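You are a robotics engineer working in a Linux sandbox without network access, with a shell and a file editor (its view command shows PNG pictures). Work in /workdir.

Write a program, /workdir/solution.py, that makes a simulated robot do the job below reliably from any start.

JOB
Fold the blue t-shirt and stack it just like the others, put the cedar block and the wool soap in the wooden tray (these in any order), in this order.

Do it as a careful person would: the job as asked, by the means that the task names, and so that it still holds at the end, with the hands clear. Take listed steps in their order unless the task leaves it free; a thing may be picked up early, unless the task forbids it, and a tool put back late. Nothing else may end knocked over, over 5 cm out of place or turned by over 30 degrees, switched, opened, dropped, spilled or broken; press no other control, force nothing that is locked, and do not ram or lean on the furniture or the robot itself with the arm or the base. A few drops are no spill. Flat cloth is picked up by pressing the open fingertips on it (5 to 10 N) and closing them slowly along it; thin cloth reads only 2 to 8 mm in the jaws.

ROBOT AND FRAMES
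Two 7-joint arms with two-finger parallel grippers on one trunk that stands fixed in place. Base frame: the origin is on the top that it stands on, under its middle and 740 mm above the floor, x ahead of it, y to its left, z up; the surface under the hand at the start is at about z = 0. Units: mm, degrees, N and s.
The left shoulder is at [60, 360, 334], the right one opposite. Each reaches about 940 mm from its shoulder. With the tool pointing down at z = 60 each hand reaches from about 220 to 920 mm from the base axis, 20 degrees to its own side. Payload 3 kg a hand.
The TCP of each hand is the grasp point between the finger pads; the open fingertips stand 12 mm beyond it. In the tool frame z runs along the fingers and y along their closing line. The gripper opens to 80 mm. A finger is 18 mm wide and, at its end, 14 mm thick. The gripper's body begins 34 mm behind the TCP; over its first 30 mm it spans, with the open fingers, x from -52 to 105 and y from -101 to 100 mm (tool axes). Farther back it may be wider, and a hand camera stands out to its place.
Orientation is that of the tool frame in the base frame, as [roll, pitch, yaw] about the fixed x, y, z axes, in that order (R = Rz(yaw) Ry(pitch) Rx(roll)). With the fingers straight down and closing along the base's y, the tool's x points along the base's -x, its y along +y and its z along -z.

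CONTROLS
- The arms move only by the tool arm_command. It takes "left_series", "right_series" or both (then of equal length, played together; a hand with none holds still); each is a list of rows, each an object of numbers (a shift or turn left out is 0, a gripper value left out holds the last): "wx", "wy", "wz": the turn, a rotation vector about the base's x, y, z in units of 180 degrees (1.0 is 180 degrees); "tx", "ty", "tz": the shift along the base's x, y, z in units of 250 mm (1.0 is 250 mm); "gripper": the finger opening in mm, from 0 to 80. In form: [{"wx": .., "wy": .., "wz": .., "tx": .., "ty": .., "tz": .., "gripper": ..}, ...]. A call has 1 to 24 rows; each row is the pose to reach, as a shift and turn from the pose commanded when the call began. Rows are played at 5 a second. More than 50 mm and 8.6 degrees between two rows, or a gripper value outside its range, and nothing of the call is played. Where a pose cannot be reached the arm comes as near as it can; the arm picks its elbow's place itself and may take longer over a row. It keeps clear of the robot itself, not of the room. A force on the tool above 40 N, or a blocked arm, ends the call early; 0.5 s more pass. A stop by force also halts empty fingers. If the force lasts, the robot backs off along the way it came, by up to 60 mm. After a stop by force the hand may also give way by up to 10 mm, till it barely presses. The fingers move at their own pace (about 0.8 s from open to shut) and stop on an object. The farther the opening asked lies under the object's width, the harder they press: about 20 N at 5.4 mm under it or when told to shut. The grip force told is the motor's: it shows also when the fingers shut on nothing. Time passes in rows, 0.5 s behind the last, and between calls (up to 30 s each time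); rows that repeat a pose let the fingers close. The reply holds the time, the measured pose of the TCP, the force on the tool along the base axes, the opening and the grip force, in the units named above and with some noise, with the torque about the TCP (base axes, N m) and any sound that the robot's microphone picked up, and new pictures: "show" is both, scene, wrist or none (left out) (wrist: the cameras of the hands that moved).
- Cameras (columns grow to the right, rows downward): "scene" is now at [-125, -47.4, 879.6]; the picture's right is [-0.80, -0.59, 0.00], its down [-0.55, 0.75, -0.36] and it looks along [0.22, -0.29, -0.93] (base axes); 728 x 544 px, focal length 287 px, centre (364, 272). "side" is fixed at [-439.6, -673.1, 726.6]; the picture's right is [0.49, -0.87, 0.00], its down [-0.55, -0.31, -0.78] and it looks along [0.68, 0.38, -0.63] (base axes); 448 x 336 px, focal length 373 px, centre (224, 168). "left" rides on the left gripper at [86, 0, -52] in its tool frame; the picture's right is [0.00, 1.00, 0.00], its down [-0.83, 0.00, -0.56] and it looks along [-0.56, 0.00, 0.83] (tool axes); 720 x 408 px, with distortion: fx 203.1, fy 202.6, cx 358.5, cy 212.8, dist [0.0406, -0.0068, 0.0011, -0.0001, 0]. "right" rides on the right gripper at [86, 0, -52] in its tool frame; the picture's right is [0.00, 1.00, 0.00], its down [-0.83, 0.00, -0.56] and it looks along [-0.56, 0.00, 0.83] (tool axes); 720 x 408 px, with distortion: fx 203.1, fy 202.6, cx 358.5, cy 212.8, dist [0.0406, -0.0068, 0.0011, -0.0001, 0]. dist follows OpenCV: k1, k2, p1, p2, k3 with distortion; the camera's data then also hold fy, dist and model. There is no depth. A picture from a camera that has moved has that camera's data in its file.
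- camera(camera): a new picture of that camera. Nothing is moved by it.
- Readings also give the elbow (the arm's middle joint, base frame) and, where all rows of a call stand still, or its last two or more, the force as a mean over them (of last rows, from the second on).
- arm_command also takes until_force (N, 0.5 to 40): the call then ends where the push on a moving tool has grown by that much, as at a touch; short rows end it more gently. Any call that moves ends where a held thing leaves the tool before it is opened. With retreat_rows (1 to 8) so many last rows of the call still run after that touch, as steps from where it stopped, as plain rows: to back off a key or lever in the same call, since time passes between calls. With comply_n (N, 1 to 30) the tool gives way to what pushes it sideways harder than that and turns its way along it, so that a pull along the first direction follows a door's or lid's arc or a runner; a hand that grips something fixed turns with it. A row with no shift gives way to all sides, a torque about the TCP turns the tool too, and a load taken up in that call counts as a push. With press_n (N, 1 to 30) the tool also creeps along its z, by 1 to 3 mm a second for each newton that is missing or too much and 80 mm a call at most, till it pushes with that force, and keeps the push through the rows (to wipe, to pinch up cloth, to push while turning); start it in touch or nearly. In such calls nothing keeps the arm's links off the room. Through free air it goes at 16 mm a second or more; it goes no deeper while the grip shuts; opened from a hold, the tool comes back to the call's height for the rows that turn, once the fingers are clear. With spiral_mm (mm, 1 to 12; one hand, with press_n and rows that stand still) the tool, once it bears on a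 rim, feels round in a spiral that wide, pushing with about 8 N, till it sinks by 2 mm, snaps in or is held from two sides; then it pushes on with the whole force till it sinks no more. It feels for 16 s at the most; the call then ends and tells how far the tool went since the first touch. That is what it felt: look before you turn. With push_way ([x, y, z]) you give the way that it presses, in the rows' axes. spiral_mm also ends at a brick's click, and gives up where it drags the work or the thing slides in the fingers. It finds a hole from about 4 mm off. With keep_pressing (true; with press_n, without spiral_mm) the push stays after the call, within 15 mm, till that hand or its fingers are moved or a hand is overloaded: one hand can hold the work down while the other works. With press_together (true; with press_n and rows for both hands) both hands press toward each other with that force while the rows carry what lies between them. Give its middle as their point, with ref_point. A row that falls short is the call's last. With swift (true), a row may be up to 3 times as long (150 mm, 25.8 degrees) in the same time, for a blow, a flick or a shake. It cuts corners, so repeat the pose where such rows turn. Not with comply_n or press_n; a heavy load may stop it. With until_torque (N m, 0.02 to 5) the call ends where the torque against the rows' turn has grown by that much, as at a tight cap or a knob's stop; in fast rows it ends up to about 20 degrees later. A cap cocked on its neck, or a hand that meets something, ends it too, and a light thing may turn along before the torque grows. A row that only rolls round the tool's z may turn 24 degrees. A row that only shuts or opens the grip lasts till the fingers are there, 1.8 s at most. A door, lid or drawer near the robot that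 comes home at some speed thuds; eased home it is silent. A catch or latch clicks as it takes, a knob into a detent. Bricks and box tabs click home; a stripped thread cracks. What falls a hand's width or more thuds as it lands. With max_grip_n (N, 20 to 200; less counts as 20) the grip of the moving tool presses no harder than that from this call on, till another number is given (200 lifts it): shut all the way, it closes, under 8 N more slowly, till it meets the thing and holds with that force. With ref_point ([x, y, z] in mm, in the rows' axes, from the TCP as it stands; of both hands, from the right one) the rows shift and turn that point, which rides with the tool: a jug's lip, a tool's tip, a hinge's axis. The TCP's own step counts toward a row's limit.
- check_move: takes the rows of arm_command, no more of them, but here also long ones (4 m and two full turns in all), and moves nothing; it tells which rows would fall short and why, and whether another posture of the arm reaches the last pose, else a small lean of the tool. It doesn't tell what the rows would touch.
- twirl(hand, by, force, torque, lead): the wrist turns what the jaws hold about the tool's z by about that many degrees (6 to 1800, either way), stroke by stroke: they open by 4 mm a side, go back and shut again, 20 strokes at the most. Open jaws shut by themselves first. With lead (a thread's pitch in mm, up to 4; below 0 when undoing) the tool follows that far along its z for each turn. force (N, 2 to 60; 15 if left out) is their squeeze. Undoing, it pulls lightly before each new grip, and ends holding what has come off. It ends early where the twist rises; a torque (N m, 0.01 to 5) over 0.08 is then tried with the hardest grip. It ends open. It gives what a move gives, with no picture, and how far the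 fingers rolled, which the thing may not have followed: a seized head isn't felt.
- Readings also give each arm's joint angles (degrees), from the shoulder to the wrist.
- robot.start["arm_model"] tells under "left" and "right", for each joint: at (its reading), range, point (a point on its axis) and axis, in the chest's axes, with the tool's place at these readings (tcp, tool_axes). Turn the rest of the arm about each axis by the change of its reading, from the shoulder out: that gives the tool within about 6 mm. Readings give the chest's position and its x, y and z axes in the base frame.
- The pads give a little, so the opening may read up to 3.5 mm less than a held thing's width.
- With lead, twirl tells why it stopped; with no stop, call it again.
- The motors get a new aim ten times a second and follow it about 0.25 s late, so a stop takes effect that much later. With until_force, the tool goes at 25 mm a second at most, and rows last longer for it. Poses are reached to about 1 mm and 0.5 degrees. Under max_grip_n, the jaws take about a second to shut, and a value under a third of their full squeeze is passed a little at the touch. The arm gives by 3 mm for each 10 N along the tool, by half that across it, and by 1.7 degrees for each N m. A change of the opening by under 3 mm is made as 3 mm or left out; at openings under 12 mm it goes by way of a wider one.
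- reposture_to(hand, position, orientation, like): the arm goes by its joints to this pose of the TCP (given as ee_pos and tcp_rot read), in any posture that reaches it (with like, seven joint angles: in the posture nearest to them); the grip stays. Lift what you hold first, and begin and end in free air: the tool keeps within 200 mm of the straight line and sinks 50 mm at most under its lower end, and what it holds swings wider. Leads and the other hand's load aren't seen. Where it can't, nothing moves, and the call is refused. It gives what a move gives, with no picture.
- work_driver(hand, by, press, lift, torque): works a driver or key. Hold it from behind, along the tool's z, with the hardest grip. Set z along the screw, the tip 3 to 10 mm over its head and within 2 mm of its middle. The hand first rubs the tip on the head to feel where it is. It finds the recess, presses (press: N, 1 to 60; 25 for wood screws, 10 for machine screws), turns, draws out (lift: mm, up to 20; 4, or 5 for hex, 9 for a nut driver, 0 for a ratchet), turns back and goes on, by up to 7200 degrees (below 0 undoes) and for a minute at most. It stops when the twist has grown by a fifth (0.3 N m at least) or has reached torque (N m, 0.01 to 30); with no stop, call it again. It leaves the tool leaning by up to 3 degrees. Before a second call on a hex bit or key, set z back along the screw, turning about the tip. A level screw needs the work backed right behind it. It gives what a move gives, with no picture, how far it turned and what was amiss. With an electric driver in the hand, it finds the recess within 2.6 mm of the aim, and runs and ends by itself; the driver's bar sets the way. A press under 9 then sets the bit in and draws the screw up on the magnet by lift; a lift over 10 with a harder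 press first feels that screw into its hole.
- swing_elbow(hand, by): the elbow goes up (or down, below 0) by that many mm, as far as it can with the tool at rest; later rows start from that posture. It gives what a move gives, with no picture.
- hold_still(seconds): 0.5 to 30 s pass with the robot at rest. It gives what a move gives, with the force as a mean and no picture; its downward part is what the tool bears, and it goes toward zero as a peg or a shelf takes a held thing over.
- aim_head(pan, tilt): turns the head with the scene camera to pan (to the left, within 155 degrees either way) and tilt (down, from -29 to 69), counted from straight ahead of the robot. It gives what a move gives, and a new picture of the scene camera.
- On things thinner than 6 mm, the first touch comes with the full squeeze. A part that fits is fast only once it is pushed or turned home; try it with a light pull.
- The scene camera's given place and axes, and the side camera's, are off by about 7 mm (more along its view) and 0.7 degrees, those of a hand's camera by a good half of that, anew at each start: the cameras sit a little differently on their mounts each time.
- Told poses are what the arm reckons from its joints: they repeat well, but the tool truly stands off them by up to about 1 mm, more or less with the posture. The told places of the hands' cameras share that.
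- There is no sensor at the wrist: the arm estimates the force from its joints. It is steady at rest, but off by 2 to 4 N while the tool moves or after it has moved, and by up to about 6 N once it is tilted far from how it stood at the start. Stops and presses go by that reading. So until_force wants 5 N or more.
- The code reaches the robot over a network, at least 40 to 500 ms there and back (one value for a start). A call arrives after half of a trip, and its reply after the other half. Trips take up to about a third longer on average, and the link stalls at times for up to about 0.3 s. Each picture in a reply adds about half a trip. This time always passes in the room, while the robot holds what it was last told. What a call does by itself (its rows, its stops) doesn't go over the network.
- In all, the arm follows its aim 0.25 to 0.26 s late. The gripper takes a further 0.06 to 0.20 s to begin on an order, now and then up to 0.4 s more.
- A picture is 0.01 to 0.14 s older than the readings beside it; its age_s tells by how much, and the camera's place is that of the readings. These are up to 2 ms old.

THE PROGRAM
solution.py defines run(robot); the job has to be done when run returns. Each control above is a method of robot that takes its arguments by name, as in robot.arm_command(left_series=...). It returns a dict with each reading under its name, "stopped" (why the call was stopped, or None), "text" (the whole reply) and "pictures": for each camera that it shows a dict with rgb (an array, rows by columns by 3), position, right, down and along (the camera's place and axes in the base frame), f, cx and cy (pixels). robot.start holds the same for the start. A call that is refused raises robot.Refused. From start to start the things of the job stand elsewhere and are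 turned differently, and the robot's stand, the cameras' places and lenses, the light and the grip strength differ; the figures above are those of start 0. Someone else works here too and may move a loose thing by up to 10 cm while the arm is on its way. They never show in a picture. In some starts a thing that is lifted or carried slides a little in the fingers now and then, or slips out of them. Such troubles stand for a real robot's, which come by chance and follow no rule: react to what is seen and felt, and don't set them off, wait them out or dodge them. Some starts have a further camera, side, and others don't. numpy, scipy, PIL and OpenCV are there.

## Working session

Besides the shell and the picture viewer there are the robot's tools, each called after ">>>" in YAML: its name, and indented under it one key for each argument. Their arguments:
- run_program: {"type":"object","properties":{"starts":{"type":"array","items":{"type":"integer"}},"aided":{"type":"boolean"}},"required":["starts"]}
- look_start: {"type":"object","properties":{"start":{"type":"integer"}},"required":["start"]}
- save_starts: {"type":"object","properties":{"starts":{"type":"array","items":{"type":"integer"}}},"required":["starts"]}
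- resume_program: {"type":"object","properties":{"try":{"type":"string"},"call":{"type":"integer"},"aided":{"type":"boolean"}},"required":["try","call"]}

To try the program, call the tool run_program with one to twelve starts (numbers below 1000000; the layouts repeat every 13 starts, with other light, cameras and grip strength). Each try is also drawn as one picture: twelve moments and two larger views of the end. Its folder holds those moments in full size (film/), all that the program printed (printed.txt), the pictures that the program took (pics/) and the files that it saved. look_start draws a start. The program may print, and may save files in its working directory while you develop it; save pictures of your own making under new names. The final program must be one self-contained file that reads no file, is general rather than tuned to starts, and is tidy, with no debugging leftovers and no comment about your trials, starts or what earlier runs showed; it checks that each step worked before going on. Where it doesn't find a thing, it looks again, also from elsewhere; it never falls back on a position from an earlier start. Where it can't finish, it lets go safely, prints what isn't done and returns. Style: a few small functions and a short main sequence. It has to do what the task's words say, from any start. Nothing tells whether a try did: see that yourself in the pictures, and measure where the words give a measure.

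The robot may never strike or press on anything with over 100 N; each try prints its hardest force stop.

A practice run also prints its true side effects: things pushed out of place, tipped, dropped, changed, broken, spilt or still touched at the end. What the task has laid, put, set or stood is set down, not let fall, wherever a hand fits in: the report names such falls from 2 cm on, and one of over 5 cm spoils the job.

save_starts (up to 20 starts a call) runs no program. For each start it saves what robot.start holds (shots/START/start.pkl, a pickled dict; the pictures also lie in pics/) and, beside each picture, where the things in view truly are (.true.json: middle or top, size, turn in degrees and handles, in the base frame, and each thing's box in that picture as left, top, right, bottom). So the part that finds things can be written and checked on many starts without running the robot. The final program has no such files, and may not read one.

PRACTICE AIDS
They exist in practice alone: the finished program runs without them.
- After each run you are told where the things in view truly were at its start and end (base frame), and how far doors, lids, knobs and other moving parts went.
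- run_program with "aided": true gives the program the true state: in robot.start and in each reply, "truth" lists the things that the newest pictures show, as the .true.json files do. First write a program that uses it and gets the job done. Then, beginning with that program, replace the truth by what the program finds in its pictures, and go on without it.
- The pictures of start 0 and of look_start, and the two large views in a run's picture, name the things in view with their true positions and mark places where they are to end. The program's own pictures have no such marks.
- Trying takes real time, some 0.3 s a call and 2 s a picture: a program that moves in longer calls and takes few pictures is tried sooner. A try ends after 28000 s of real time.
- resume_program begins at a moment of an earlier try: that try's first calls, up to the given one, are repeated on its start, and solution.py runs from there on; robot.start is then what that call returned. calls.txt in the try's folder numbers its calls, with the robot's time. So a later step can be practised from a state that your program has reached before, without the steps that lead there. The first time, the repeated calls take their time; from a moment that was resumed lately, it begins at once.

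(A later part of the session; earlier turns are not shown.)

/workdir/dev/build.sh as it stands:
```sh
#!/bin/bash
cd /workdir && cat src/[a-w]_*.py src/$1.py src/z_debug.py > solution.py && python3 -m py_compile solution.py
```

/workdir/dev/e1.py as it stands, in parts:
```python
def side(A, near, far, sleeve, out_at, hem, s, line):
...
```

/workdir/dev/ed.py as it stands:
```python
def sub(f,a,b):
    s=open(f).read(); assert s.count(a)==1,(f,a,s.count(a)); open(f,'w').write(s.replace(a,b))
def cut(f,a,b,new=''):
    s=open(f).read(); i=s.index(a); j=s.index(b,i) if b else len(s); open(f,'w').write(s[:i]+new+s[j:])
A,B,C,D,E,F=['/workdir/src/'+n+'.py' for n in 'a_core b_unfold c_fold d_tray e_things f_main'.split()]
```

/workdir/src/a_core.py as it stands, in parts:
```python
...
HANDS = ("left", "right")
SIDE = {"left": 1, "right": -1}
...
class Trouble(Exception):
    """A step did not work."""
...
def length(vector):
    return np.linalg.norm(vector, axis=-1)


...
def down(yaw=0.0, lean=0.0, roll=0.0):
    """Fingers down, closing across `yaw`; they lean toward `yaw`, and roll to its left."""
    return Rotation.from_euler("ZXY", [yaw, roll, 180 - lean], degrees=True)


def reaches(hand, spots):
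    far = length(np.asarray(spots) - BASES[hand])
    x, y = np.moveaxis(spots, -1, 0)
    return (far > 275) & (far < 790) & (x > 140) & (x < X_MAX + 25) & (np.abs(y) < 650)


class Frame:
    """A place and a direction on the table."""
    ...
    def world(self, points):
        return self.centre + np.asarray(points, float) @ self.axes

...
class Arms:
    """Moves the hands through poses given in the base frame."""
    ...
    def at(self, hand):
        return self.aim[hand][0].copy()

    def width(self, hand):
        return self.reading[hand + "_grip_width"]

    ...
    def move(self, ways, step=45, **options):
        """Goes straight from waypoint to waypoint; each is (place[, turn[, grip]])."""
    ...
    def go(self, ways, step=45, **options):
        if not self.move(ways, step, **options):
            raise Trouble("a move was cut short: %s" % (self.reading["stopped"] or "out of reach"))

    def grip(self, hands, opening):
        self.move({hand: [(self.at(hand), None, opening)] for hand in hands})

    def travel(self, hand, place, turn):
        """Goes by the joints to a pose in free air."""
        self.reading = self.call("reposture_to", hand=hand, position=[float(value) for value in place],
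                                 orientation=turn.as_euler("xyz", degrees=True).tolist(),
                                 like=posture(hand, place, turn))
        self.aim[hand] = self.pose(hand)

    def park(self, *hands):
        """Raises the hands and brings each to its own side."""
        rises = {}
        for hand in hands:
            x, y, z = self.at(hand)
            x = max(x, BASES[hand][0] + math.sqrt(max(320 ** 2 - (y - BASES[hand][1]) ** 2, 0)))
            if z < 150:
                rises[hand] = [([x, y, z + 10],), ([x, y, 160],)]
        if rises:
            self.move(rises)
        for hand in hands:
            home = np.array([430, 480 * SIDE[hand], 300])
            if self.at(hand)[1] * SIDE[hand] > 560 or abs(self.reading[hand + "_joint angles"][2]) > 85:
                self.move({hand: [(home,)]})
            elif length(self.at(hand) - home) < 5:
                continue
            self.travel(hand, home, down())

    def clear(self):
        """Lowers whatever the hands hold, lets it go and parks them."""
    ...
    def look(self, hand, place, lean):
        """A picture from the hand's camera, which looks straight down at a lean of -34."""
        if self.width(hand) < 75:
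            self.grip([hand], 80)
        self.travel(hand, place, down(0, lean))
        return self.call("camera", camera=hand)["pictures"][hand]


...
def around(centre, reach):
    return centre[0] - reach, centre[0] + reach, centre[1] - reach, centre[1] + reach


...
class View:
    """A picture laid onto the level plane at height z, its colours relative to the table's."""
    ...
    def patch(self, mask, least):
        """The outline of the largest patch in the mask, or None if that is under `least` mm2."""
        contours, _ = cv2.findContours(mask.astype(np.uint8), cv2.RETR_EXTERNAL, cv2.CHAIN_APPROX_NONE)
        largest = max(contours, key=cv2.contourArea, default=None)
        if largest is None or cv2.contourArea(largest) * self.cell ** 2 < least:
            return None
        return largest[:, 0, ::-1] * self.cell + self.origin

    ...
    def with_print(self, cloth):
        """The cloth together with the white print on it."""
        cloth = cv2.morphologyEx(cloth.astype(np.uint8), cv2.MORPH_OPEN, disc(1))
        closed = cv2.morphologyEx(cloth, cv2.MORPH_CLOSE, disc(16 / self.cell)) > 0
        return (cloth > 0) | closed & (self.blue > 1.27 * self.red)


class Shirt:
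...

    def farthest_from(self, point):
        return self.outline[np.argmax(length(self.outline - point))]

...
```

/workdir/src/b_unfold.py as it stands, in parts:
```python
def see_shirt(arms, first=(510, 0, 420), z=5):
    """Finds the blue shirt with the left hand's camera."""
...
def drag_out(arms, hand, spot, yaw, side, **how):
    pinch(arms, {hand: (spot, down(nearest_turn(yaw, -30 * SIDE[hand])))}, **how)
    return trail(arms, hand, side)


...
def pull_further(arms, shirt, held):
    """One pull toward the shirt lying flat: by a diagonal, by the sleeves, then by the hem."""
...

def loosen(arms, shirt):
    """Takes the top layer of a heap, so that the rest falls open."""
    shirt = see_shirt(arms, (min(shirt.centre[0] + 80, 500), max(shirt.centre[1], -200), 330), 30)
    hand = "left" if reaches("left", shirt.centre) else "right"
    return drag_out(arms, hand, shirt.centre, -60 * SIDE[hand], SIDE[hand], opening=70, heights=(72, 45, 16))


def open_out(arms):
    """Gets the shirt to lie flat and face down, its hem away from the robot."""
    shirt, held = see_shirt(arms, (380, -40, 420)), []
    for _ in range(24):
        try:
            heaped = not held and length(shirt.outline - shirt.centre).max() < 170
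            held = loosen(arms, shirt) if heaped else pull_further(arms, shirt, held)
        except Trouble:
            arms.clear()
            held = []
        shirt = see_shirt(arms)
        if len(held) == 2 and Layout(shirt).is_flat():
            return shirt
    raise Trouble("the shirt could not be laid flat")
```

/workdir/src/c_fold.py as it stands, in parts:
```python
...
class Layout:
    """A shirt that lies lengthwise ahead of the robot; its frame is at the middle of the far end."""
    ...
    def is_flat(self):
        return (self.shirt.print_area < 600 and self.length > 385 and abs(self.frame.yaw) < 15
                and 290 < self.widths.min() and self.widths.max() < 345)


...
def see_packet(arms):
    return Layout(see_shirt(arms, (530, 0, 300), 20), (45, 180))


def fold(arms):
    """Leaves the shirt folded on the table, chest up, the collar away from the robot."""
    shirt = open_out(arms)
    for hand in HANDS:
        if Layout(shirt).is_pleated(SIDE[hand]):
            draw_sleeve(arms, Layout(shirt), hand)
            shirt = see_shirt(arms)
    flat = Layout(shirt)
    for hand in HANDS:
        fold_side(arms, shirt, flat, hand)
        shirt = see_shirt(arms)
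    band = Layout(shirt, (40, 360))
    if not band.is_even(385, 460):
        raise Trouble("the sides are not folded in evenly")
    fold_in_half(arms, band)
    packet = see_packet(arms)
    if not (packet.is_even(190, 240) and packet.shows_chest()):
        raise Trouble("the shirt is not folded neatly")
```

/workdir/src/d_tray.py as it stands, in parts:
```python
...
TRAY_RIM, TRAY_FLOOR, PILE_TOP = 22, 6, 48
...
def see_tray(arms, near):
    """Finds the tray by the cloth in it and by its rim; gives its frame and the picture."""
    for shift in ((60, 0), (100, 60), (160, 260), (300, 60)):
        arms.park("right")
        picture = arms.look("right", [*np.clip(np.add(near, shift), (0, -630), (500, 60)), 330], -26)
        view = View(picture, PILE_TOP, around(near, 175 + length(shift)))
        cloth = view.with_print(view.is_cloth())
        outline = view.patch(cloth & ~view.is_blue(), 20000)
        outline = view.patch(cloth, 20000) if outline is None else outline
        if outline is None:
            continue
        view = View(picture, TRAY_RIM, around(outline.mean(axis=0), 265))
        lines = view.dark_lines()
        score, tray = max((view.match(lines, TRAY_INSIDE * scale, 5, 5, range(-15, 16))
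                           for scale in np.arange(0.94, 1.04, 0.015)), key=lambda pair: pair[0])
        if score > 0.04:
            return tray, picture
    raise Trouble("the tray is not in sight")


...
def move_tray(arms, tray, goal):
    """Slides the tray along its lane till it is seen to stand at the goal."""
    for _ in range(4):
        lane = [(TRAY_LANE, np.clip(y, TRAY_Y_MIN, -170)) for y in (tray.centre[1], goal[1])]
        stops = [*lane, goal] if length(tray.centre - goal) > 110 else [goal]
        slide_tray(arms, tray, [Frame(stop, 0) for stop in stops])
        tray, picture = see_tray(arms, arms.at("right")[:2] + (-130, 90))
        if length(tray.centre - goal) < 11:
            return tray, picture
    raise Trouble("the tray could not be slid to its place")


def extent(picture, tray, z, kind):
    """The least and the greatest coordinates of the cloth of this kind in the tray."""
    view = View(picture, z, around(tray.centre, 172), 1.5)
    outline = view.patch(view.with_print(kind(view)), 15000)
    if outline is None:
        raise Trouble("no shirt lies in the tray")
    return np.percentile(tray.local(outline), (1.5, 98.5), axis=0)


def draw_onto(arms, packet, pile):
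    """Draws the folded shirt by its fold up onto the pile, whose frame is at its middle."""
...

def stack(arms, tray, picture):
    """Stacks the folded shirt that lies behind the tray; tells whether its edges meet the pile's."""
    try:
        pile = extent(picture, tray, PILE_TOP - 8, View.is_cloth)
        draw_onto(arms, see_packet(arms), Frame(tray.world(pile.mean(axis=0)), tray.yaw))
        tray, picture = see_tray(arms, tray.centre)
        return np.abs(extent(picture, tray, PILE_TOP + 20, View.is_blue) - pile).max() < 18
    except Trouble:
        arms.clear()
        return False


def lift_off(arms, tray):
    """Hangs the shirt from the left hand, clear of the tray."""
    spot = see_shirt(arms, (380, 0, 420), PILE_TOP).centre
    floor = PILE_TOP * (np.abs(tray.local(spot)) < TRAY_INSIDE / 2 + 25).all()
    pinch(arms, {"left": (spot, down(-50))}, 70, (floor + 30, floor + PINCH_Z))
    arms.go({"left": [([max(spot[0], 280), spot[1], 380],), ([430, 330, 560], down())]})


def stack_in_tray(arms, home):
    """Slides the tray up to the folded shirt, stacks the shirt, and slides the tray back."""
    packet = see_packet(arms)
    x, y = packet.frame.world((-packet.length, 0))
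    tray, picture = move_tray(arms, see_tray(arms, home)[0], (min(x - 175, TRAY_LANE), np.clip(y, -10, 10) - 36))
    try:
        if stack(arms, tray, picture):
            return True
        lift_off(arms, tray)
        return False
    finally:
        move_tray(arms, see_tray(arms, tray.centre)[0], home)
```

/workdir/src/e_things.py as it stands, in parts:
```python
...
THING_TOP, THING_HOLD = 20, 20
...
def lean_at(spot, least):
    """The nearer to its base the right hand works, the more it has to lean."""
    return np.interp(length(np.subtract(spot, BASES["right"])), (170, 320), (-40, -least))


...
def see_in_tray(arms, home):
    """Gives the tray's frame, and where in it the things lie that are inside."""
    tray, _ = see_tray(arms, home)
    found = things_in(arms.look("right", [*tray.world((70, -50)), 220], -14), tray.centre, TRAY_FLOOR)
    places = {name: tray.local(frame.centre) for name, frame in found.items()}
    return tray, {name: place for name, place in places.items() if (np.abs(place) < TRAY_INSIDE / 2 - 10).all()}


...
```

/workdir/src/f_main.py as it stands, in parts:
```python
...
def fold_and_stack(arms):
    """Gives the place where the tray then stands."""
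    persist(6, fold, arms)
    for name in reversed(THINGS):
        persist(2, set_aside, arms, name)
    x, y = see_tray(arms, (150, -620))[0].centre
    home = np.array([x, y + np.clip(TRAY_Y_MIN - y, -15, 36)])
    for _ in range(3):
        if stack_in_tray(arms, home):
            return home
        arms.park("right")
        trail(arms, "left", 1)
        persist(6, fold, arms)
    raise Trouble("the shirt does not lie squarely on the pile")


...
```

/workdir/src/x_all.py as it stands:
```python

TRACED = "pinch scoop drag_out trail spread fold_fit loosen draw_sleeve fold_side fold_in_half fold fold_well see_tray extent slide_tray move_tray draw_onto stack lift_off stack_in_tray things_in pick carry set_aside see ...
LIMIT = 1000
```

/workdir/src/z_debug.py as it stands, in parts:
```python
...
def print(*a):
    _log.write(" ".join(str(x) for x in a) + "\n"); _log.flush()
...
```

```bash
cd /workdir && sed 's/axes=[^>]*>//g' runs/032_start77/log.txt | cut -c1-220 | awk '/> stack_in_tray/{f=1} f' | grep -v "reposture" | head -90
```

```text
> stack_in_tray  [124, -630] 
> see_packet  
    #163 349   r [428, -481, 300] w79.4 f[0, 0, 1] q[-41,-11,25,132,-3,83,-16]
LOOK 17 #166 [([[609, 27, 15], [608, -47, 12], [480, -18, 21], [541, -1, 5]], [655, -7, 19], 42.0)]
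  layout Frame<centre=[648, 1] yaw=0.115  len 212 widths [194, 198, 194, 192, 194] print 5180.0 sleeves [-192, 97] [-180, -95]
< see_packet Layout<shirt=Shirt<centre=[540, 2] print_area=5180> frame=Frame<centre=[648, 1] yaw=0.115  length=212>
> see_tray  [124, -630] 
LOOK 18 #169 [([[609, 27, 15], [608, -47, 12], [480, -18, 21], [541, -1, 5]], [655, -7, 19], 42.0)]
< see_tray (Frame<centre=[123, -660] yaw=1 ,pic)
> move_tray  Frame<centre=[123, -660] yaw=1  (261,-35.4) 
> slide_tray  Frame<centre=[123, -660] yaw=1  (Frame<centre=[286, -630] yaw=0 ,Frame<centre=[286, -170] yaw=0 ,Frame<centre=[261, -35] yaw=0 ) 
    #171 368   r [256, -720, 56] w30.4 f[-2, 1, 0] q[-59,14,-2,153,2,13,-154]
    #172 370   r [257, -721, 26] w30.0 f[0, 0, 4] q[-60,20,-1,152,3,8,-154]
    #173 372   r [256, -720, 24] w6.1 f[2, 1, 1] q[-60,21,-1,152,3,8,-154]
    #174 377   r [418, -526, 24] w6.1 f[-2, -2, 0] q[-22,20,-2,154,3,6,-117]
    #175 382   r [411, -192, 24] w6.1 f[1, -1, -1] q[31,19,-3,155,11,6,-73]
    #176 384   r [393, -98, 24] w6.1 f[1, -1, -1] q[44,22,-4,149,10,10,-59]
    #177 386   r [393, -98, 24] w23.9 f[0, 0, -1] q[44,22,-4,149,10,10,-59]
    #178 387   r [393, -98, 181] w23.9 f[0, 0, -1] q[47,-6,-9,151,-1,35,-51]
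> see_tray  [263, -8] 
    #180 391   r [430, -480, 300] w79.8 f[-1, 0, -1] q[-17,-26,-1,150,0,56,-18]
LOOK 19 #182 [([[609, 27, 15], [608, -47, 12], [480, -18, 21], [541, -1, 5]], [655, -7, 19], 42.0)]
< see_tray (Frame<centre=[256, -36] yaw=0 ,pic)
< move_tray (Frame<centre=[256, -36] yaw=0 ,pic)
> stack  Frame<centre=[256, -36] yaw=0  pic 
> extent pic Frame<centre=[256, -36] yaw=0  40 is_cloth 
< extent [[-115, -54], [101, 128]]
> see_packet  
LOOK 20 #185 [([[609, 27, 15], [608, -47, 12], [480, -18, 21], [541, -1, 5]], [655, -7, 19], 42.0)]
  layout Frame<centre=[646, 1] yaw=0.117  len 210 widths [196, 196, 196, 192, 194] print 5468.0 sleeves [-192, 97] [-178, -95]
< see_packet Layout<shirt=Shirt<centre=[540, 2] print_area=5468> frame=Frame<centre=[646, 1] yaw=0.117  length=210>
> draw_onto  Layout<shirt=Shirt<centre=[540, 2] print_area=5468> frame=Frame<centre=[646, 1] yaw=0.117  length=210> Frame<centre=[249, 1] yaw=0  
> scoop  {left:((466,69.9),R,[-1, 0]),right:((466,-68.1),R,[-1, 0])} 18 46 
    #189 412   l [442, 70, 54] w46.0 f[2, 2, 2] q[6,24,26,139,-30,21,-31] r [442, -69, 53] w45.6 f[0, 0, 0] q[6,25,26,139,-30,22,-31]
    #190 414   l [442, 70, 20] w46.0 f[1, 2, 8] q[11,30,20,137,-35,17,-27] r [442, -68, 20] w45.6 f[-2, -2, 7] q[11,30,21,137,-35,18,-27]
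    #191 416   l [464, 69, 21] w8.7 f[-1, 3, 7] q[9,31,22,134,-34,20,-30] r [465, -68, 21] w8.7 f[-3, 1, 7] q[10,31,21,133,-34,20,-29]
    #192 421   l [190, 70, 81] w8.0 f[1, 3, 3] q[18,0,48,166,30,22,-52] r [191, -69, 80] w8.4 f[0, 0, 1] q[13,1,53,165,29,21,-52]
    #193 422   l [182, 70, 75] w8.0 f[2, 1, 2] q[18,2,49,166,30,20,-51] r [182, -69, 75] w8.4 f[1, 0, 1] q[13,2,54,166,29,19,-51]
    #194 424   l [151, 70, 108] w37.6 f[-1, 1, 0] q[37,-11,39,169,40,29,-52] r [152, -69, 108] w38.4 f[0, -1, -1] q[17,-14,60,167,48,33,-58]
    #195 426   l [195, 70, 161] w37.6 f[0, 3, 1] q[44,-18,20,166,26,40,-49] r [191, -69, 160] w38.4 f[-1, 0, 0] q[16,-25,51,164,43,47,-60]
> see_tray  [256, -36] 
    #198 433   r [430, -480, 300] w79.4 f[-1, 0, 0] q[-18,-26,0,150,0,56,-18]
LOOK 21 #200 [([[325, 31, 61], [325, -47, 62], [194, -22, 65], [262, -1, 53]], [366, -1, 49], 88.0)]
< see_tray (Frame<centre=[256, -36] yaw=0 ,pic)
> extent pic Frame<centre=[256, -36] yaw=0  68 is_blue 
< extent [[-112, -54], [101, 150]]
< stack False
> lift_off  Frame<centre=[256, -36] yaw=0  
    #202 443   l [430, 480, 300] w80.2 f[0, 2, 1] q[-17,-26,-1,150,-1,56,-18]
LOOK 22 #204 [([[325, 31, 61], [325, -47, 62], [194, -22, 65], [262, -1, 53]], [366, -1, 49], 88.0)]
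> pinch  {left:([251, 3],R)} 70 (78,62) 
    #206 453   l [250, 3, 113] w69.9 f[1, 2, 0] q[19,4,42,155,-7,22,17]
    #207 454   l [251, 2, 78] w69.9 f[2, 0, 3] q[21,12,36,154,-25,18,30]
    #208 460   l [251, 2, 78] w2.7 f[2, 0, 3] q[21,12,36,154,-25,18,30]
    #209 464   l [429, 330, 560] w2.7 f[0, 2, 1] q[-4,-31,6,115,3,96,2]
> see_tray  [256, -36] 
LOOK 23 #211 [([[342, 311, 202], [404, 256, 227], [463, 329, 353], [401, 370, 309]], [474, 411, 415], 550.0)]
< see_tray (Frame<centre=[256, -37] yaw=0 ,pic)
> move_tray  Frame<centre=[256, -37] yaw=0  [124, -630] 
> slide_tray  Frame<centre=[256, -37] yaw=0  (Frame<centre=[286, -170] yaw=0 ,Frame<centre=[286, -630] yaw=0 ,Frame<centre=[124, -630] yaw=0 ) 
    #213 476   r [388, -127, 55] w30.4 f[0, 0, 0] q[23,14,10,154,-12,12,-46]
    #214 478   r [388, -127, 24] w30.4 f[0, 0, 0] q[26,20,6,152,-15,8,-43]
    #215 479   r [388, -127, 24] w6.1 f[1, -1, 0] q[26,20,6,152,-15,8,-43]
    #216 485   r [418, -455, 24] w6.1 f[0, 2, 0] q[-27,18,6,158,-24,5,-87]
    #217 490   r [351, -720, 24] w6.1 f[2, 0, 0] q[-66,26,12,142,-21,14,-126]
    #218 492   r [256, -720, 24] w6.1 f[0, 0, 0] q[-76,21,9,151,-23,9,-134]
    #219 493   r [256, -720, 24] w23.9 f[0, 0, -1] q[-76,21,9,151,-23,9,-134]
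    #220 495   r [256, -720, 180] w23.9 f[-1, 0, -1] q[-85,-9,25,154,6,34,-156]
> see_tray  [126, -630] 
    #221 497   r [429, -479, 300] w23.9 f[0, 0, 0] q[-60,-34,41,149,24,60,-127]
    #223 502   r [430, -480, 300] w79.8 f[0, 0, -1] q[-18,-26,0,150,0,56,-18]
LOOK 24 #225 [([[339, 312, 204], [398, 253, 229], [461, 325, 353], [402, 368, 310]], [476, 408, 414], 551.0)]
< see_tray (Frame<centre=[120, -628] yaw=0 ,pic)
< move_tray (Frame<centre=[120, -628] yaw=0 ,pic)
< stack_in_tray False
    #226 510   r [430, -480, 300] w79.8 f[0, 0, 0] q[-38,-11,22,132,-4,83,-16]
> trail  left 1 
    #228 515   l [420, -109, 561] w2.7 f[-1, 3, 1] q[16,13,44,72,-9,99,58]
    #229 520   l [420, 280, 23] w2.7 f[1, 1, 2] q[0,19,6,157,-28,4,34]
    #230 522   l [420, 310, 57] w16.7 f[1, 2, 0] q[-15,11,18,161,-20,9,23]
< trail ([420, 300])
> fold_well  
> fold  
    #231 523   l [419, 310, 160] w16.7 f[0, 1, 1] q[-17,-14,28,163,13,30,-1]
    #233 526   l [430, 480, 300] w80.2 f[1, 1, 2] q[-17,-26,0,150,0,56,-18]
LOOK 25 #235 [([[312, -2, 2], [422, -23, 10], [457, 100, 21], [372, 100, 1]], [449, 211, 1], 61.0)]
> loosen  Shirt<centre=[418, 116] print_area=5416> 
LOOK 26 #238 [([[312, -2, 2], [422, -23, 10], [457, 100, 21], [372, 100, 1]], [449, 211, 1], 61.0)]
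> drag_out  left [417, 119] -60 1 {opening:70,heights:(72,45,16)}
> pinch  {left:([417, 119],R)} {opening:70,heights:(72,45,16)}
```

```bash
cd /workdir && cat dev/big.py; python3 dev/big.py 1.0 2 60,460,-200,220 60 '032*77:19,21' '032*77:22' 2>&1 | tail -3
```

```text
"""big.py cell cols box(x0,x1,y0,y1) z run:look ... : montage of chosen looks"""
import sys,glob; sys.path.insert(0,'/workdir/dev')
from looks import *
s=float(sys.argv[1]); cols=int(sys.argv[2]); box=tuple(map(int,sys.argv[3].split(','))); z=float(sys.argv[4])
ims=[]
for a in sys.argv[5:]:
    g,ks=a.split(':')
    for d in sorted(glob.glob('/workdir/runs/'+g)):
        fs=sorted(glob.glob(d+'/look*.pkl'))
        for k in ks.split(','):
            k=int(k); f=fs[k] if k<0 else d+'/look%02d.pkl'%k
            if os.path.exists(f): ims.append(tile(f,box,s,z))
h,w=ims[0].shape[:2]
mont(ims,'/workdir/pics/t.png',cols,w,h)
```

View /workdir/pics/t.png

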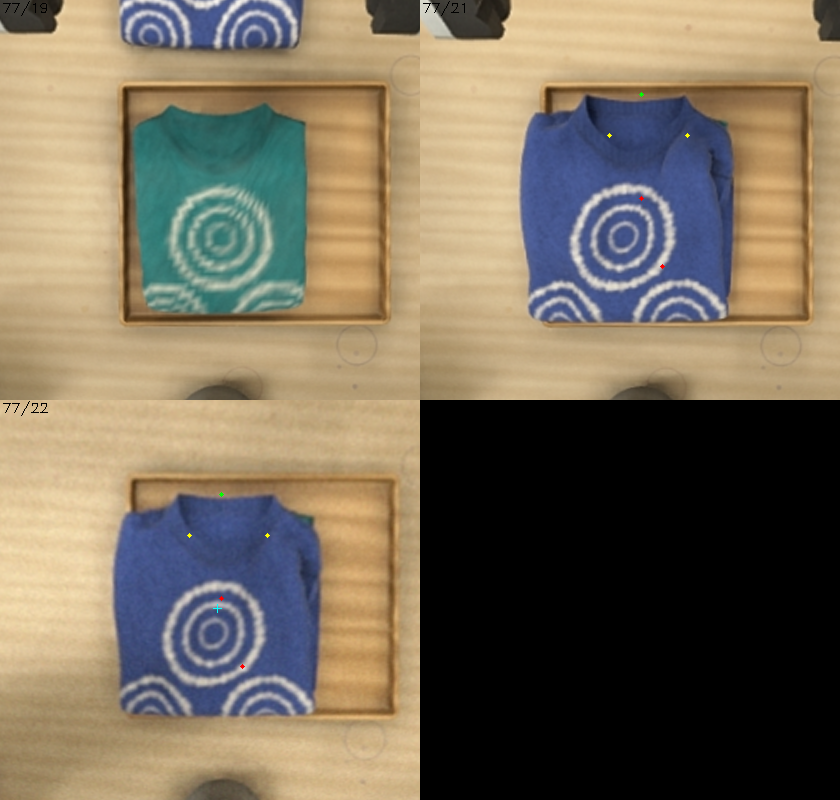

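```bash
cd /workdir && python3 dev/big.py 2.2 3 100,740,-760,300 5 '032*76:16,17,18,19,22,23' 2>&1 | tail -3; sed 's/axes=[^>]*>//g' runs/032_start76/log.txt | grep -A26 "^LOOK 16" | cut -c1-200
```

```text
LOOK 16 #196 [([[589, 158, 9], [435, 107, 5], [478, -126, 5], [511, -103, 1]], [620, -265, 25], 39.0)]
    #197 447 reposture_to  l [430, 480, 300] w80.1 f[1, 0, 0] q[-17,-26,-1,150,0,56,-18]
  layout Frame<centre=[636, -46] yaw=-25.9  len 269 widths [322, 425, 400, 363, 300, 182] print 5960.0 sleeves [-135, 221] [-136, -146]
> fold_fit Shirt<centre=[544, -16] print_area=5960> ([620, 227],[620, -227]) 
< fold_fit (0.779,arr,[[0, 0], [0, 432]])
> drag_out  right [624, -230] -63.3 -1 
> pinch  {right:([624, -230],R)} 
    #198 452   r [624, -230, 49] w46.5 f[-2, -1, 0] q[3,33,9,120,-11,28,-96]
    #199 454   r [625, -230, 17] w45.6 f[-1, 0, 5] q[4,37,8,118,-12,25,-95]
    #200 460   r [625, -230, 17] w6.3 f[-2, -2, 6] q[4,37,8,118,-12,25,-95]
> trail  right -1 
    #201 464   r [420, 110, 560] w3.6 f[-1, -2, 0] q[25,12,33,71,-7,99,56]
    #202 468   r [420, -279, 27] w3.6 f[-2, -1, 1] q[6,17,3,158,-16,5,24]
    #203 470   r [420, -310, 60] w17.7 f[-2, 0, 1] q[-4,9,9,161,-11,10,16]
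< trail ([420, -300])
< drag_out ([420, -300])
    #204 471   r [419, -309, 160] w17.7 f[-2, -2, 1] q[-5,-13,14,163,6,30,3]
    #205 473 reposture_to  r [430, -480, 300] w17.7 f[-2, -1, -2] q[-16,-26,-2,150,-1,56,-18]
    #206 475 reposture_to  l [510, 0, 420] w80.1 f[1, 0, 0] q[24,15,11,84,10,99,36]
LOOK 17 #207 [([[434, -379, 2], [378, -298, 2], [402, -508, 66], [423, -462, 67]], [430, -464, 308], 311.0)]
    #208 478 reposture_to  l [430, 480, 300] w80.1 f[1, 1, 0] q[-17,-26,-1,150,0,56,-17]
> drag_out  right [357, -645] -176 -1 
> pinch  {right:([357, -645],R)} 
    #209 481   r [358, -644, 49] w45.6 f[-2, -2, 1] q[-29,16,-12,152,16,12,-60]
    #210 482   r [358, -645, 17] w45.9 f[-5, -1, 15] q[-34,23,-6,150,20,8,-63]
    #211 484   r [359, -645, 18] w5.1 f[-3, 1, 10] q[-33,23,-6,150,20,7,-63]
> trail  right -1 
```

View /workdir/pics/t.png

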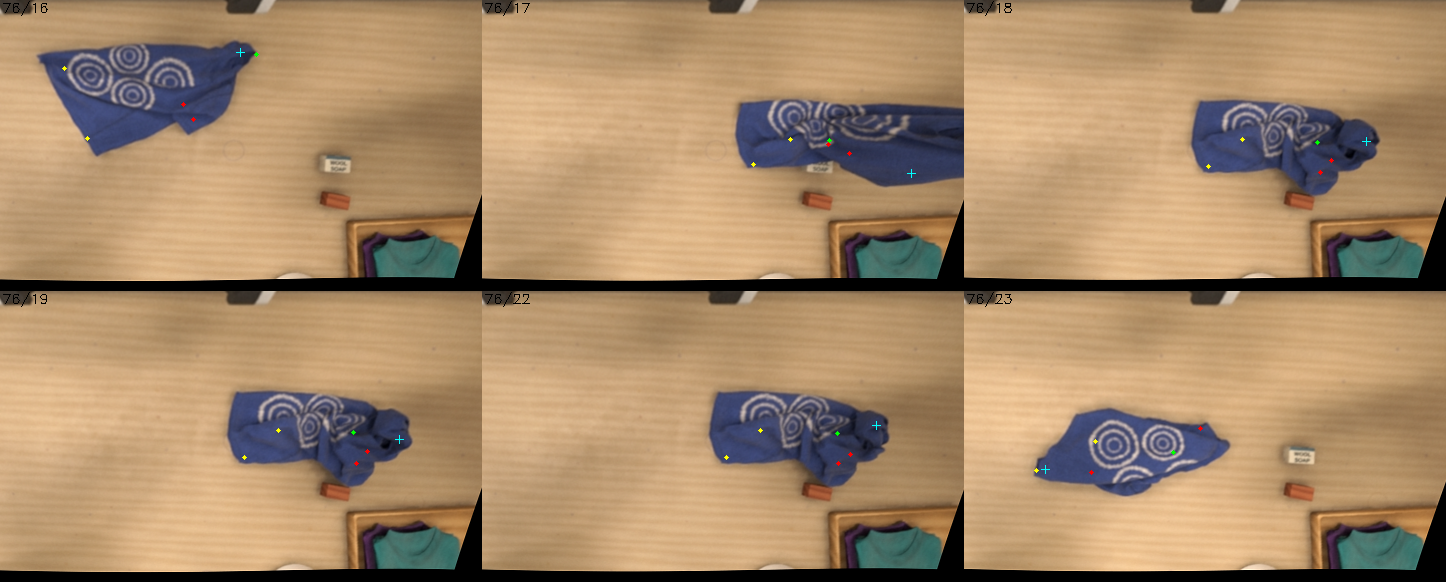

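```bash
cd /workdir && python3 - <<'E'
exec(open('dev/ed.py').read())
sub(A,'''        """Raises the hands and brings each to its own side."""''','''        """Raises and opens the hands, and brings each to its own side."""''')
sub(A,'''            if z < 150:
                rises[hand] = [([x, y, z + 10],), ([x, y, 160],)]
''','''            if z < 150 or self.width(hand) < 75:
                rises[hand] = [([x, y, z + 10],), ([x, y, max(z + 10, 160)], None, 80)]
''')
sub(A,'''        if self.width(hand) < 75:
            self.grip([hand], 80)
        self.travel(hand, place, down(0, lean))''','''        self.travel(hand, place, down(0, lean))''')
sub(A,'''    def farthest_from(self, point):''','''    def core(self):
        """A spot near the middle that lies well within the cloth."""
        depth = cv2.distanceTransform(self.mask.astype(np.uint8), cv2.DIST_L2, 3)[self.mask] * self.view.cell
        return self.points[np.argmax(10 * np.minimum(depth, 35) - length(self.points - self.centre))]

    def farthest_from(self, point):''')
cut(B,"def loosen(",None,'''def loosen(arms, shirt):
    """Takes the top layer of a heap, so that the rest falls open."""
    spot = see_shirt(arms, (min(shirt.centre[0] + 80, 500), max(shirt.centre[1], -200), 330), 30).core()
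    hand = "left" if reaches("left", spot) else "right"
    return drag_out(arms, hand, spot, -60 * SIDE[hand], SIDE[hand], opening=70, heights=(72, 45, 16))


def open_out(arms):
    """Gets the shirt to lie flat and face down, its hem away from the robot."""
    shirt, held = see_shirt(arms, (380, -40, 420)), []
    for _ in range(24):
        try:
            held = pull_further(arms, shirt, held) if held else loosen(arms, shirt)
        except Trouble:
            arms.clear()
            held = []
        shirt = see_shirt(arms)
        if len(held) == 2 and Layout(shirt).is_flat():
            return shirt
    raise Trouble("the shirt could not be laid flat")
''')
sub(C,'''        return (self.shirt.print_area < 600 and self.length > 385 and abs(self.frame.yaw) < 15
                and 290 < self.widths.min() and self.widths.max() < 345)''','''        """Whether it lies open, face down and straight ahead."""
        return (self.shirt.print_area < 600 and abs(self.frame.yaw) < 15 and abs(self.frame.centre[1]) < 75
                and self.length > 385 and 290 < self.widths.min() and self.widths.max() < 345)''')
sub(C,'''    flat = Layout(shirt)
    for hand in HANDS:
        fold_side''','''    flat = Layout(shirt)
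    if not flat.is_flat():
        raise Trouble("the shirt does not lie flat")
    for hand in HANDS:
        fold_side''')
sub(D,'''"""Finds the tray by the cloth in it and by its rim; gives its frame and the picture."""''','''"""Finds the tray by the cloth in it and by its rim."""''')
sub(D,"            return tray, picture\n    raise Trouble(\"the tray is not in sight\")","            return tray\n    raise Trouble(\"the tray is not in sight\")")
sub(D,'''        tray, picture = see_tray(arms, arms.at("right")[:2] + (-130, 90))
        if length(tray.centre - goal) < 11:
            return tray, picture''','''        tray = see_tray(arms, arms.at("right")[:2] + (-130, 90))
        if length(tray.centre - goal) < 11:
            return tray''')
cut(D,"def extent(","    outline = view.patch(view.with_print(kind",'''def extent(arms, tray, z, kind):
    """The least and the greatest coordinates of the cloth of this kind in the tray."""
    arms.park("right")
    view = View(arms.look("left", [*tray.world((70, 36)), 330], -22), z, around(tray.centre, 172), 1.5)
    arms.park("left")
''')
cut(D,"def stack(arms","def lift_off",'''def stack(arms, tray):
    """Stacks the folded shirt that lies behind the tray; tells whether its edges meet the pile's."""
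    try:
        pile = extent(arms, tray, PILE_TOP - 8, View.is_cloth)
        draw_onto(arms, see_packet(arms), Frame(tray.world(pile.mean(axis=0)), tray.yaw))
        stacked = extent(arms, see_tray(arms, tray.centre), PILE_TOP + 20, View.is_blue)
        return np.abs(stacked - pile).max() < 19
    except Trouble:
        arms.clear()
        return False


''')
sub(D,'''    tray, picture = move_tray(arms, see_tray(arms, home)[0], (min''','''    tray = move_tray(arms, see_tray(arms, home), (min''')
sub(D,"if stack(arms, tray, picture):","if stack(arms, tray):")
sub(D,"see_tray(arms, tray.centre)[0], home)","see_tray(arms, tray.centre), home)")
sub(E,"    tray, _ = see_tray(arms, home)","    tray = see_tray(arms, home)")
sub(F,"see_tray(arms, (150, -620))[0].centre","see_tray(arms, (150, -620)).centre")
E
sed -i 's/fold_well //; s/LIMIT = 1000/LIMIT = 1100/' src/x_all.py
cat > src/x_kin.py <<'E'

TRACED = ""
def run(robot):
    arms = Arms(robot)
    for near, yaw in (((236, -425), 15), ((236, -425), -65), ((190, -440), 10), ((185, -400), -60), ((200, -470), -80), ((290, -440), 30), ((180, -360), 0), ((250, -370), 45)):
      with contextlib.suppress(Trouble):
        print("==", near, yaw)
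        arms.park("right")
        place = near = np.array(near)
        for z in (260, 130):
            lean = lean_at(place, 14)
            x = min(place[0] - z * math.tan(math.radians(lean + 14)), 600)
            arms.travel("right", [x, max(place[1], -700), z], down(0, lean))
        lean = lean_at(near, 7)
        turn = down(yaw, lean)
        hold = np.array([*near, THING_HOLD + 22])
        above = hold - turn.apply([0, 0, 70])
        arms.go({"right": [(above + [0, 0, 20], turn, 76), (above,)]})
        arms.move({"right": [(hold,)]}, step=12)
        arms.move({"right": [([*near, 55],), ([545, -550, 55], down(0, lean))]}, step=25)
E
dev/build.sh x_kin
```

```text
(no output)
```

>>> resume_program:
  try: "020_start61"
  call: 109

```text
start 61: the program ran to its end; ended at 419 s after 58 calls; force stops 0; side effects: none; picture: runs/034_start61/film.png
truly, at the start (base frame, mm): blue tie-dyed t-shirt middle [172.0, -134.0, 32.0], its own corners (two of the hem, then the upper outer ends) [[251.0, -129.0, 1.0], [179.0, -139.0, 1.0], [123.0, -36.0, 1.0], [227.0, -211.0, 1.0]], the middle of its top edge [88.0, -112.0, 5.0], 21% lying open; cedar block middle [289.0, -445.0, 10.0], turned -101.0 degrees; market tray top [107.0, -632.0, 6.0], turned -90.0 degrees; wool soap middle [377.0, -483.0, 10.0], turned -63.0 degrees; folded teal t-shirt middle [103.0, -596.0, 37.0], turned -90.0 degrees; folded purple t-shirt middle [111.0, -595.0, 16.0], turned -91.0 degrees
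truly, at the end (base frame, mm): blue tie-dyed t-shirt middle [425.0, 5.0, 8.0], its own corners (two of the hem, then the upper outer ends) [[635.0, 17.0, 7.0], [623.0, -44.0, 7.0], [306.0, 42.0, 29.0], [336.0, -33.0, 14.0]], the middle of its top edge [227.0, 12.0, 2.0], 52% lying open; cedar block middle [289.0, -445.0, 10.0], turned -101.0 degrees; market tray top [107.0, -632.0, 6.0], turned -90.0 degrees; wool soap middle [377.0, -483.0, 10.0], turned -63.0 degrees; folded purple t-shirt middle [111.0, -594.0, 16.0], turned -91.0 degrees; folded teal t-shirt middle [103.0, -596.0, 37.0], turned -89.0 degrees; wooden tray middle [107.0, -632.0, 11.0], turned -90.0 degrees
```

```bash
cd /workdir; grep -v "^$" runs/034_start61/log.txt | cut -c1-170
```

```text
== (236, -425) 15
    #1 286   r [430, -480, 310] w80.2 f[0, 0, -1] q[-16,-27,-2,149,-1,57,-17]
    #2 288 reposture_to  r [430, -480, 301] w80.2 f[0, 1, 0] q[-19,-26,1,150,1,56,-19]
    #3 289 reposture_to  r [346, -425, 259] w80.2 f[0, 0, 1] q[-26,-16,16,145,-2,86,-10]
    #4 291 reposture_to  r [291, -425, 130] w80.2 f[0, 1, 1] q[-26,-6,16,160,-6,62,-7]
    #5 292   r [275, -414, 99] w76.0 f[0, 3, 2] q[-24,-4,18,165,-14,54,-10]
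    #6 294   r [236, -425, 41] w76.0 f[0, 2, 0] q[-26,7,13,169,-28,41,-1]
    #7 298   r [544, -550, 55] w76.0 f[-1, 2, 0] q[-26,40,10,102,-17,74,-8]
== (236, -425) -65
    #8 300   r [544, -550, 160] w80.2 f[1, 1, -1] q[-27,29,10,103,-14,84,-10]
    #9 302 reposture_to  r [430, -480, 300] w80.2 f[0, 1, -1] q[-20,-26,2,150,1,56,-19]
    #10 304 reposture_to  r [346, -424, 260] w80.2 f[2, 2, 0] q[-26,-16,16,145,-2,86,-10]
    #11 306 reposture_to  r [291, -425, 130] w80.2 f[-1, 1, 1] q[-26,-6,15,160,-6,63,-7]
    #12 309   r [253, -462, 97] w76.0 f[0, 0, 0] q[-38,-4,0,166,20,53,10]
    #13 311   r [236, -425, 42] w76.0 f[-1, 0, -1] q[-34,6,4,170,31,39,4]
    #14 315   r [545, -550, 54] w76.0 f[-1, 2, 0] q[-23,40,6,103,-14,74,-9]
== (190, -440) 10
    #15 316   r [545, -550, 159] w80.2 f[0, 2, 0] q[-23,29,6,103,-13,83,-12]
    #16 319 reposture_to  r [430, -480, 300] w80.2 f[1, 1, -1] q[-20,-26,2,150,1,56,-19]
    #17 321 reposture_to  r [316, -440, 260] w80.2 f[0, 1, 1] q[-37,-20,25,148,-2,88,-16]
    #18 322 reposture_to  r [254, -440, 130] w80.2 f[0, 2, 0] q[-34,-10,20,164,-7,64,-10]
    #19 324   r [234, -432, 95] w76.0 f[0, 3, 1] q[-33,-5,22,168,-14,55,-9]
    #20 326   r [189, -440, 42] w76.0 f[1, 2, 1] q[-37,7,16,172,-32,42,1]
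    #21 330   r [544, -550, 54] w76.0 f[-2, 1, -1] q[-30,43,14,98,-20,80,-5]
== (185, -400) -60
    #22 332   r [544, -550, 160] w80.2 f[0, 1, -1] q[-30,32,15,100,-17,89,-8]
    #23 334 reposture_to  r [430, -480, 300] w80.2 f[0, 0, 0] q[-21,-26,3,150,1,56,-19]
    #24 336 reposture_to  r [312, -400, 260] w80.2 f[1, 2, 0] q[-17,-20,11,150,-2,90,-7]
    #25 338 reposture_to  r [249, -400, 130] w80.2 f[0, 2, 0] q[-17,-11,10,166,-4,64,-5]
    #26 341   r [207, -440, 96] w76.0 f[-1, 0, 0] q[-33,-8,-7,172,15,54,7]
    #27 345   r [189, -408, 52] w76.0 f[0, -1, 0] ODD [-115,-46,104,170,69,78,-29]
    SHORT want [[185, -400, 42]] [[-115, -46, 104, 170, 69, 78, -29]]
    #28 346   r [188, -407, 52] w76.0 f[0, -1, 0] ODD [-114,-46,104,171,69,78,-29]
    SHORT want [[545, -550, 55]] [[-114, -46, 104, 171, 69, 78, -29]]
== (200, -470) -80
    #29 349   r [377, -407, 161] w80.2 f[0, -1, -2] ODD [-109,-43,88,146,55,94,-4]
    #30 351   r [430, -479, 300] w80.2 f[-1, 0, -1] ODD [-118,-38,79,125,41,109,1]
    #31 354 reposture_to  r [430, -480, 300] w80.2 f[0, 0, 1] q[-20,-26,2,150,1,56,-18]
    #32 356 reposture_to  r [319, -470, 260] w80.2 f[1, 2, 0] q[-44,-19,28,147,-4,86,-19]
    #33 358 reposture_to  r [260, -470, 130] w80.2 f[1, 1, 0] q[-45,-8,26,162,-10,62,-12]
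    #34 361   r [207, -513, 97] w76.0 f[0, -1, 0] q[-61,-4,5,166,18,55,8]
    #35 363   r [200, -470, 42] w76.0 f[-2, -2, 2] q[-58,6,8,170,27,40,4]
    #36 367   r [545, -550, 55] w76.0 f[0, 3, 0] q[-33,42,17,100,-22,78,-4]
== (290, -440) 30
    #37 369   r [544, -549, 160] w80.2 f[0, 2, -1] q[-34,31,19,102,-18,87,-7]
    #38 371 reposture_to  r [429, -480, 300] w80.2 f[1, 1, -1] q[-20,-26,2,150,1,56,-19]
    #39 373 reposture_to  r [351, -440, 260] w80.2 f[0, 0, 1] q[-28,-22,16,150,-1,78,-14]
    #40 375 reposture_to  r [321, -440, 130] w80.2 f[1, 1, 0] q[-29,-8,16,161,-5,54,-10]
    #41 376   r [314, -425, 106] w76.0 f[1, 2, 2] q[-26,-9,18,168,-17,41,-23]
    #42 379   r [290, -440, 42] w76.0 f[1, 2, 1] q[-31,6,14,168,-40,29,-8]
    #43 382   r [545, -550, 56] w76.0 f[0, 2, 0] q[-32,33,13,114,-17,58,-7]
== (180, -360) 0
    #44 384   r [544, -549, 160] w80.2 f[1, 2, -1] q[-32,21,14,114,-13,68,-11]
    #45 386 reposture_to  r [430, -480, 300] w80.2 f[1, 0, -1] q[-20,-26,2,150,1,56,-19]
    #46 388 reposture_to  r [306, -360, 260] w80.2 f[1, 1, 0] q[-2,-21,2,151,0,90,0]
    #47 390 reposture_to  r [244, -360, 130] w80.2 f[0, 2, 2] q[-2,-12,2,167,0,65,0]
    #48 391   r [225, -360, 95] w76.0 f[0, 2, 2] q[-2,-6,2,170,0,56,0]
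    #49 393   r [201, -360, 66] w76.0 f[0, 1, 0] q[-2,-1,2,174,0,47,0]
    SHORT want [[180, -360, 42]] [[-2, -1, 2, 174, 0, 47, 0]]
    #50 400   r [545, -550, 55] w76.0 f[-1, 1, 1] ODD [-151,-63,124,97,32,85,-41]
== (250, -370) 45
    #51 402   r [545, -550, 160] w80.2 f[0, 2, -1] ODD [-146,-55,116,99,26,92,-42]
    #52 403   r [430, -479, 300] w80.2 f[0, 1, -1] ODD [-107,-36,85,123,14,98,-38]
    #53 407 reposture_to  r [430, -480, 300] w80.2 f[0, 0, 0] q[-20,-26,2,150,1,56,-19]
    #54 409 reposture_to  r [358, -370, 260] w80.2 f[0, 1, 0] q[-4,-14,2,144,0,87,-2]
    #55 410 reposture_to  r [304, -370, 130] w80.2 f[1, 2, -1] q[-4,-5,2,159,-1,63,-1]
    #56 413   r [279, -341, 99] w76.0 f[0, 2, 1] q[4,-6,11,168,-20,51,-12]
    #57 415   r [250, -370, 42] w76.0 f[0, 3, 1] q[0,6,7,170,-36,39,-3]
    #58 418   r [544, -550, 55] w76.0 f[0, 2, 0] q[-16,39,-2,104,-10,72,-12]
```

```bash
cd /workdir && dev/build.sh x_all
```

```text
(no output)
```

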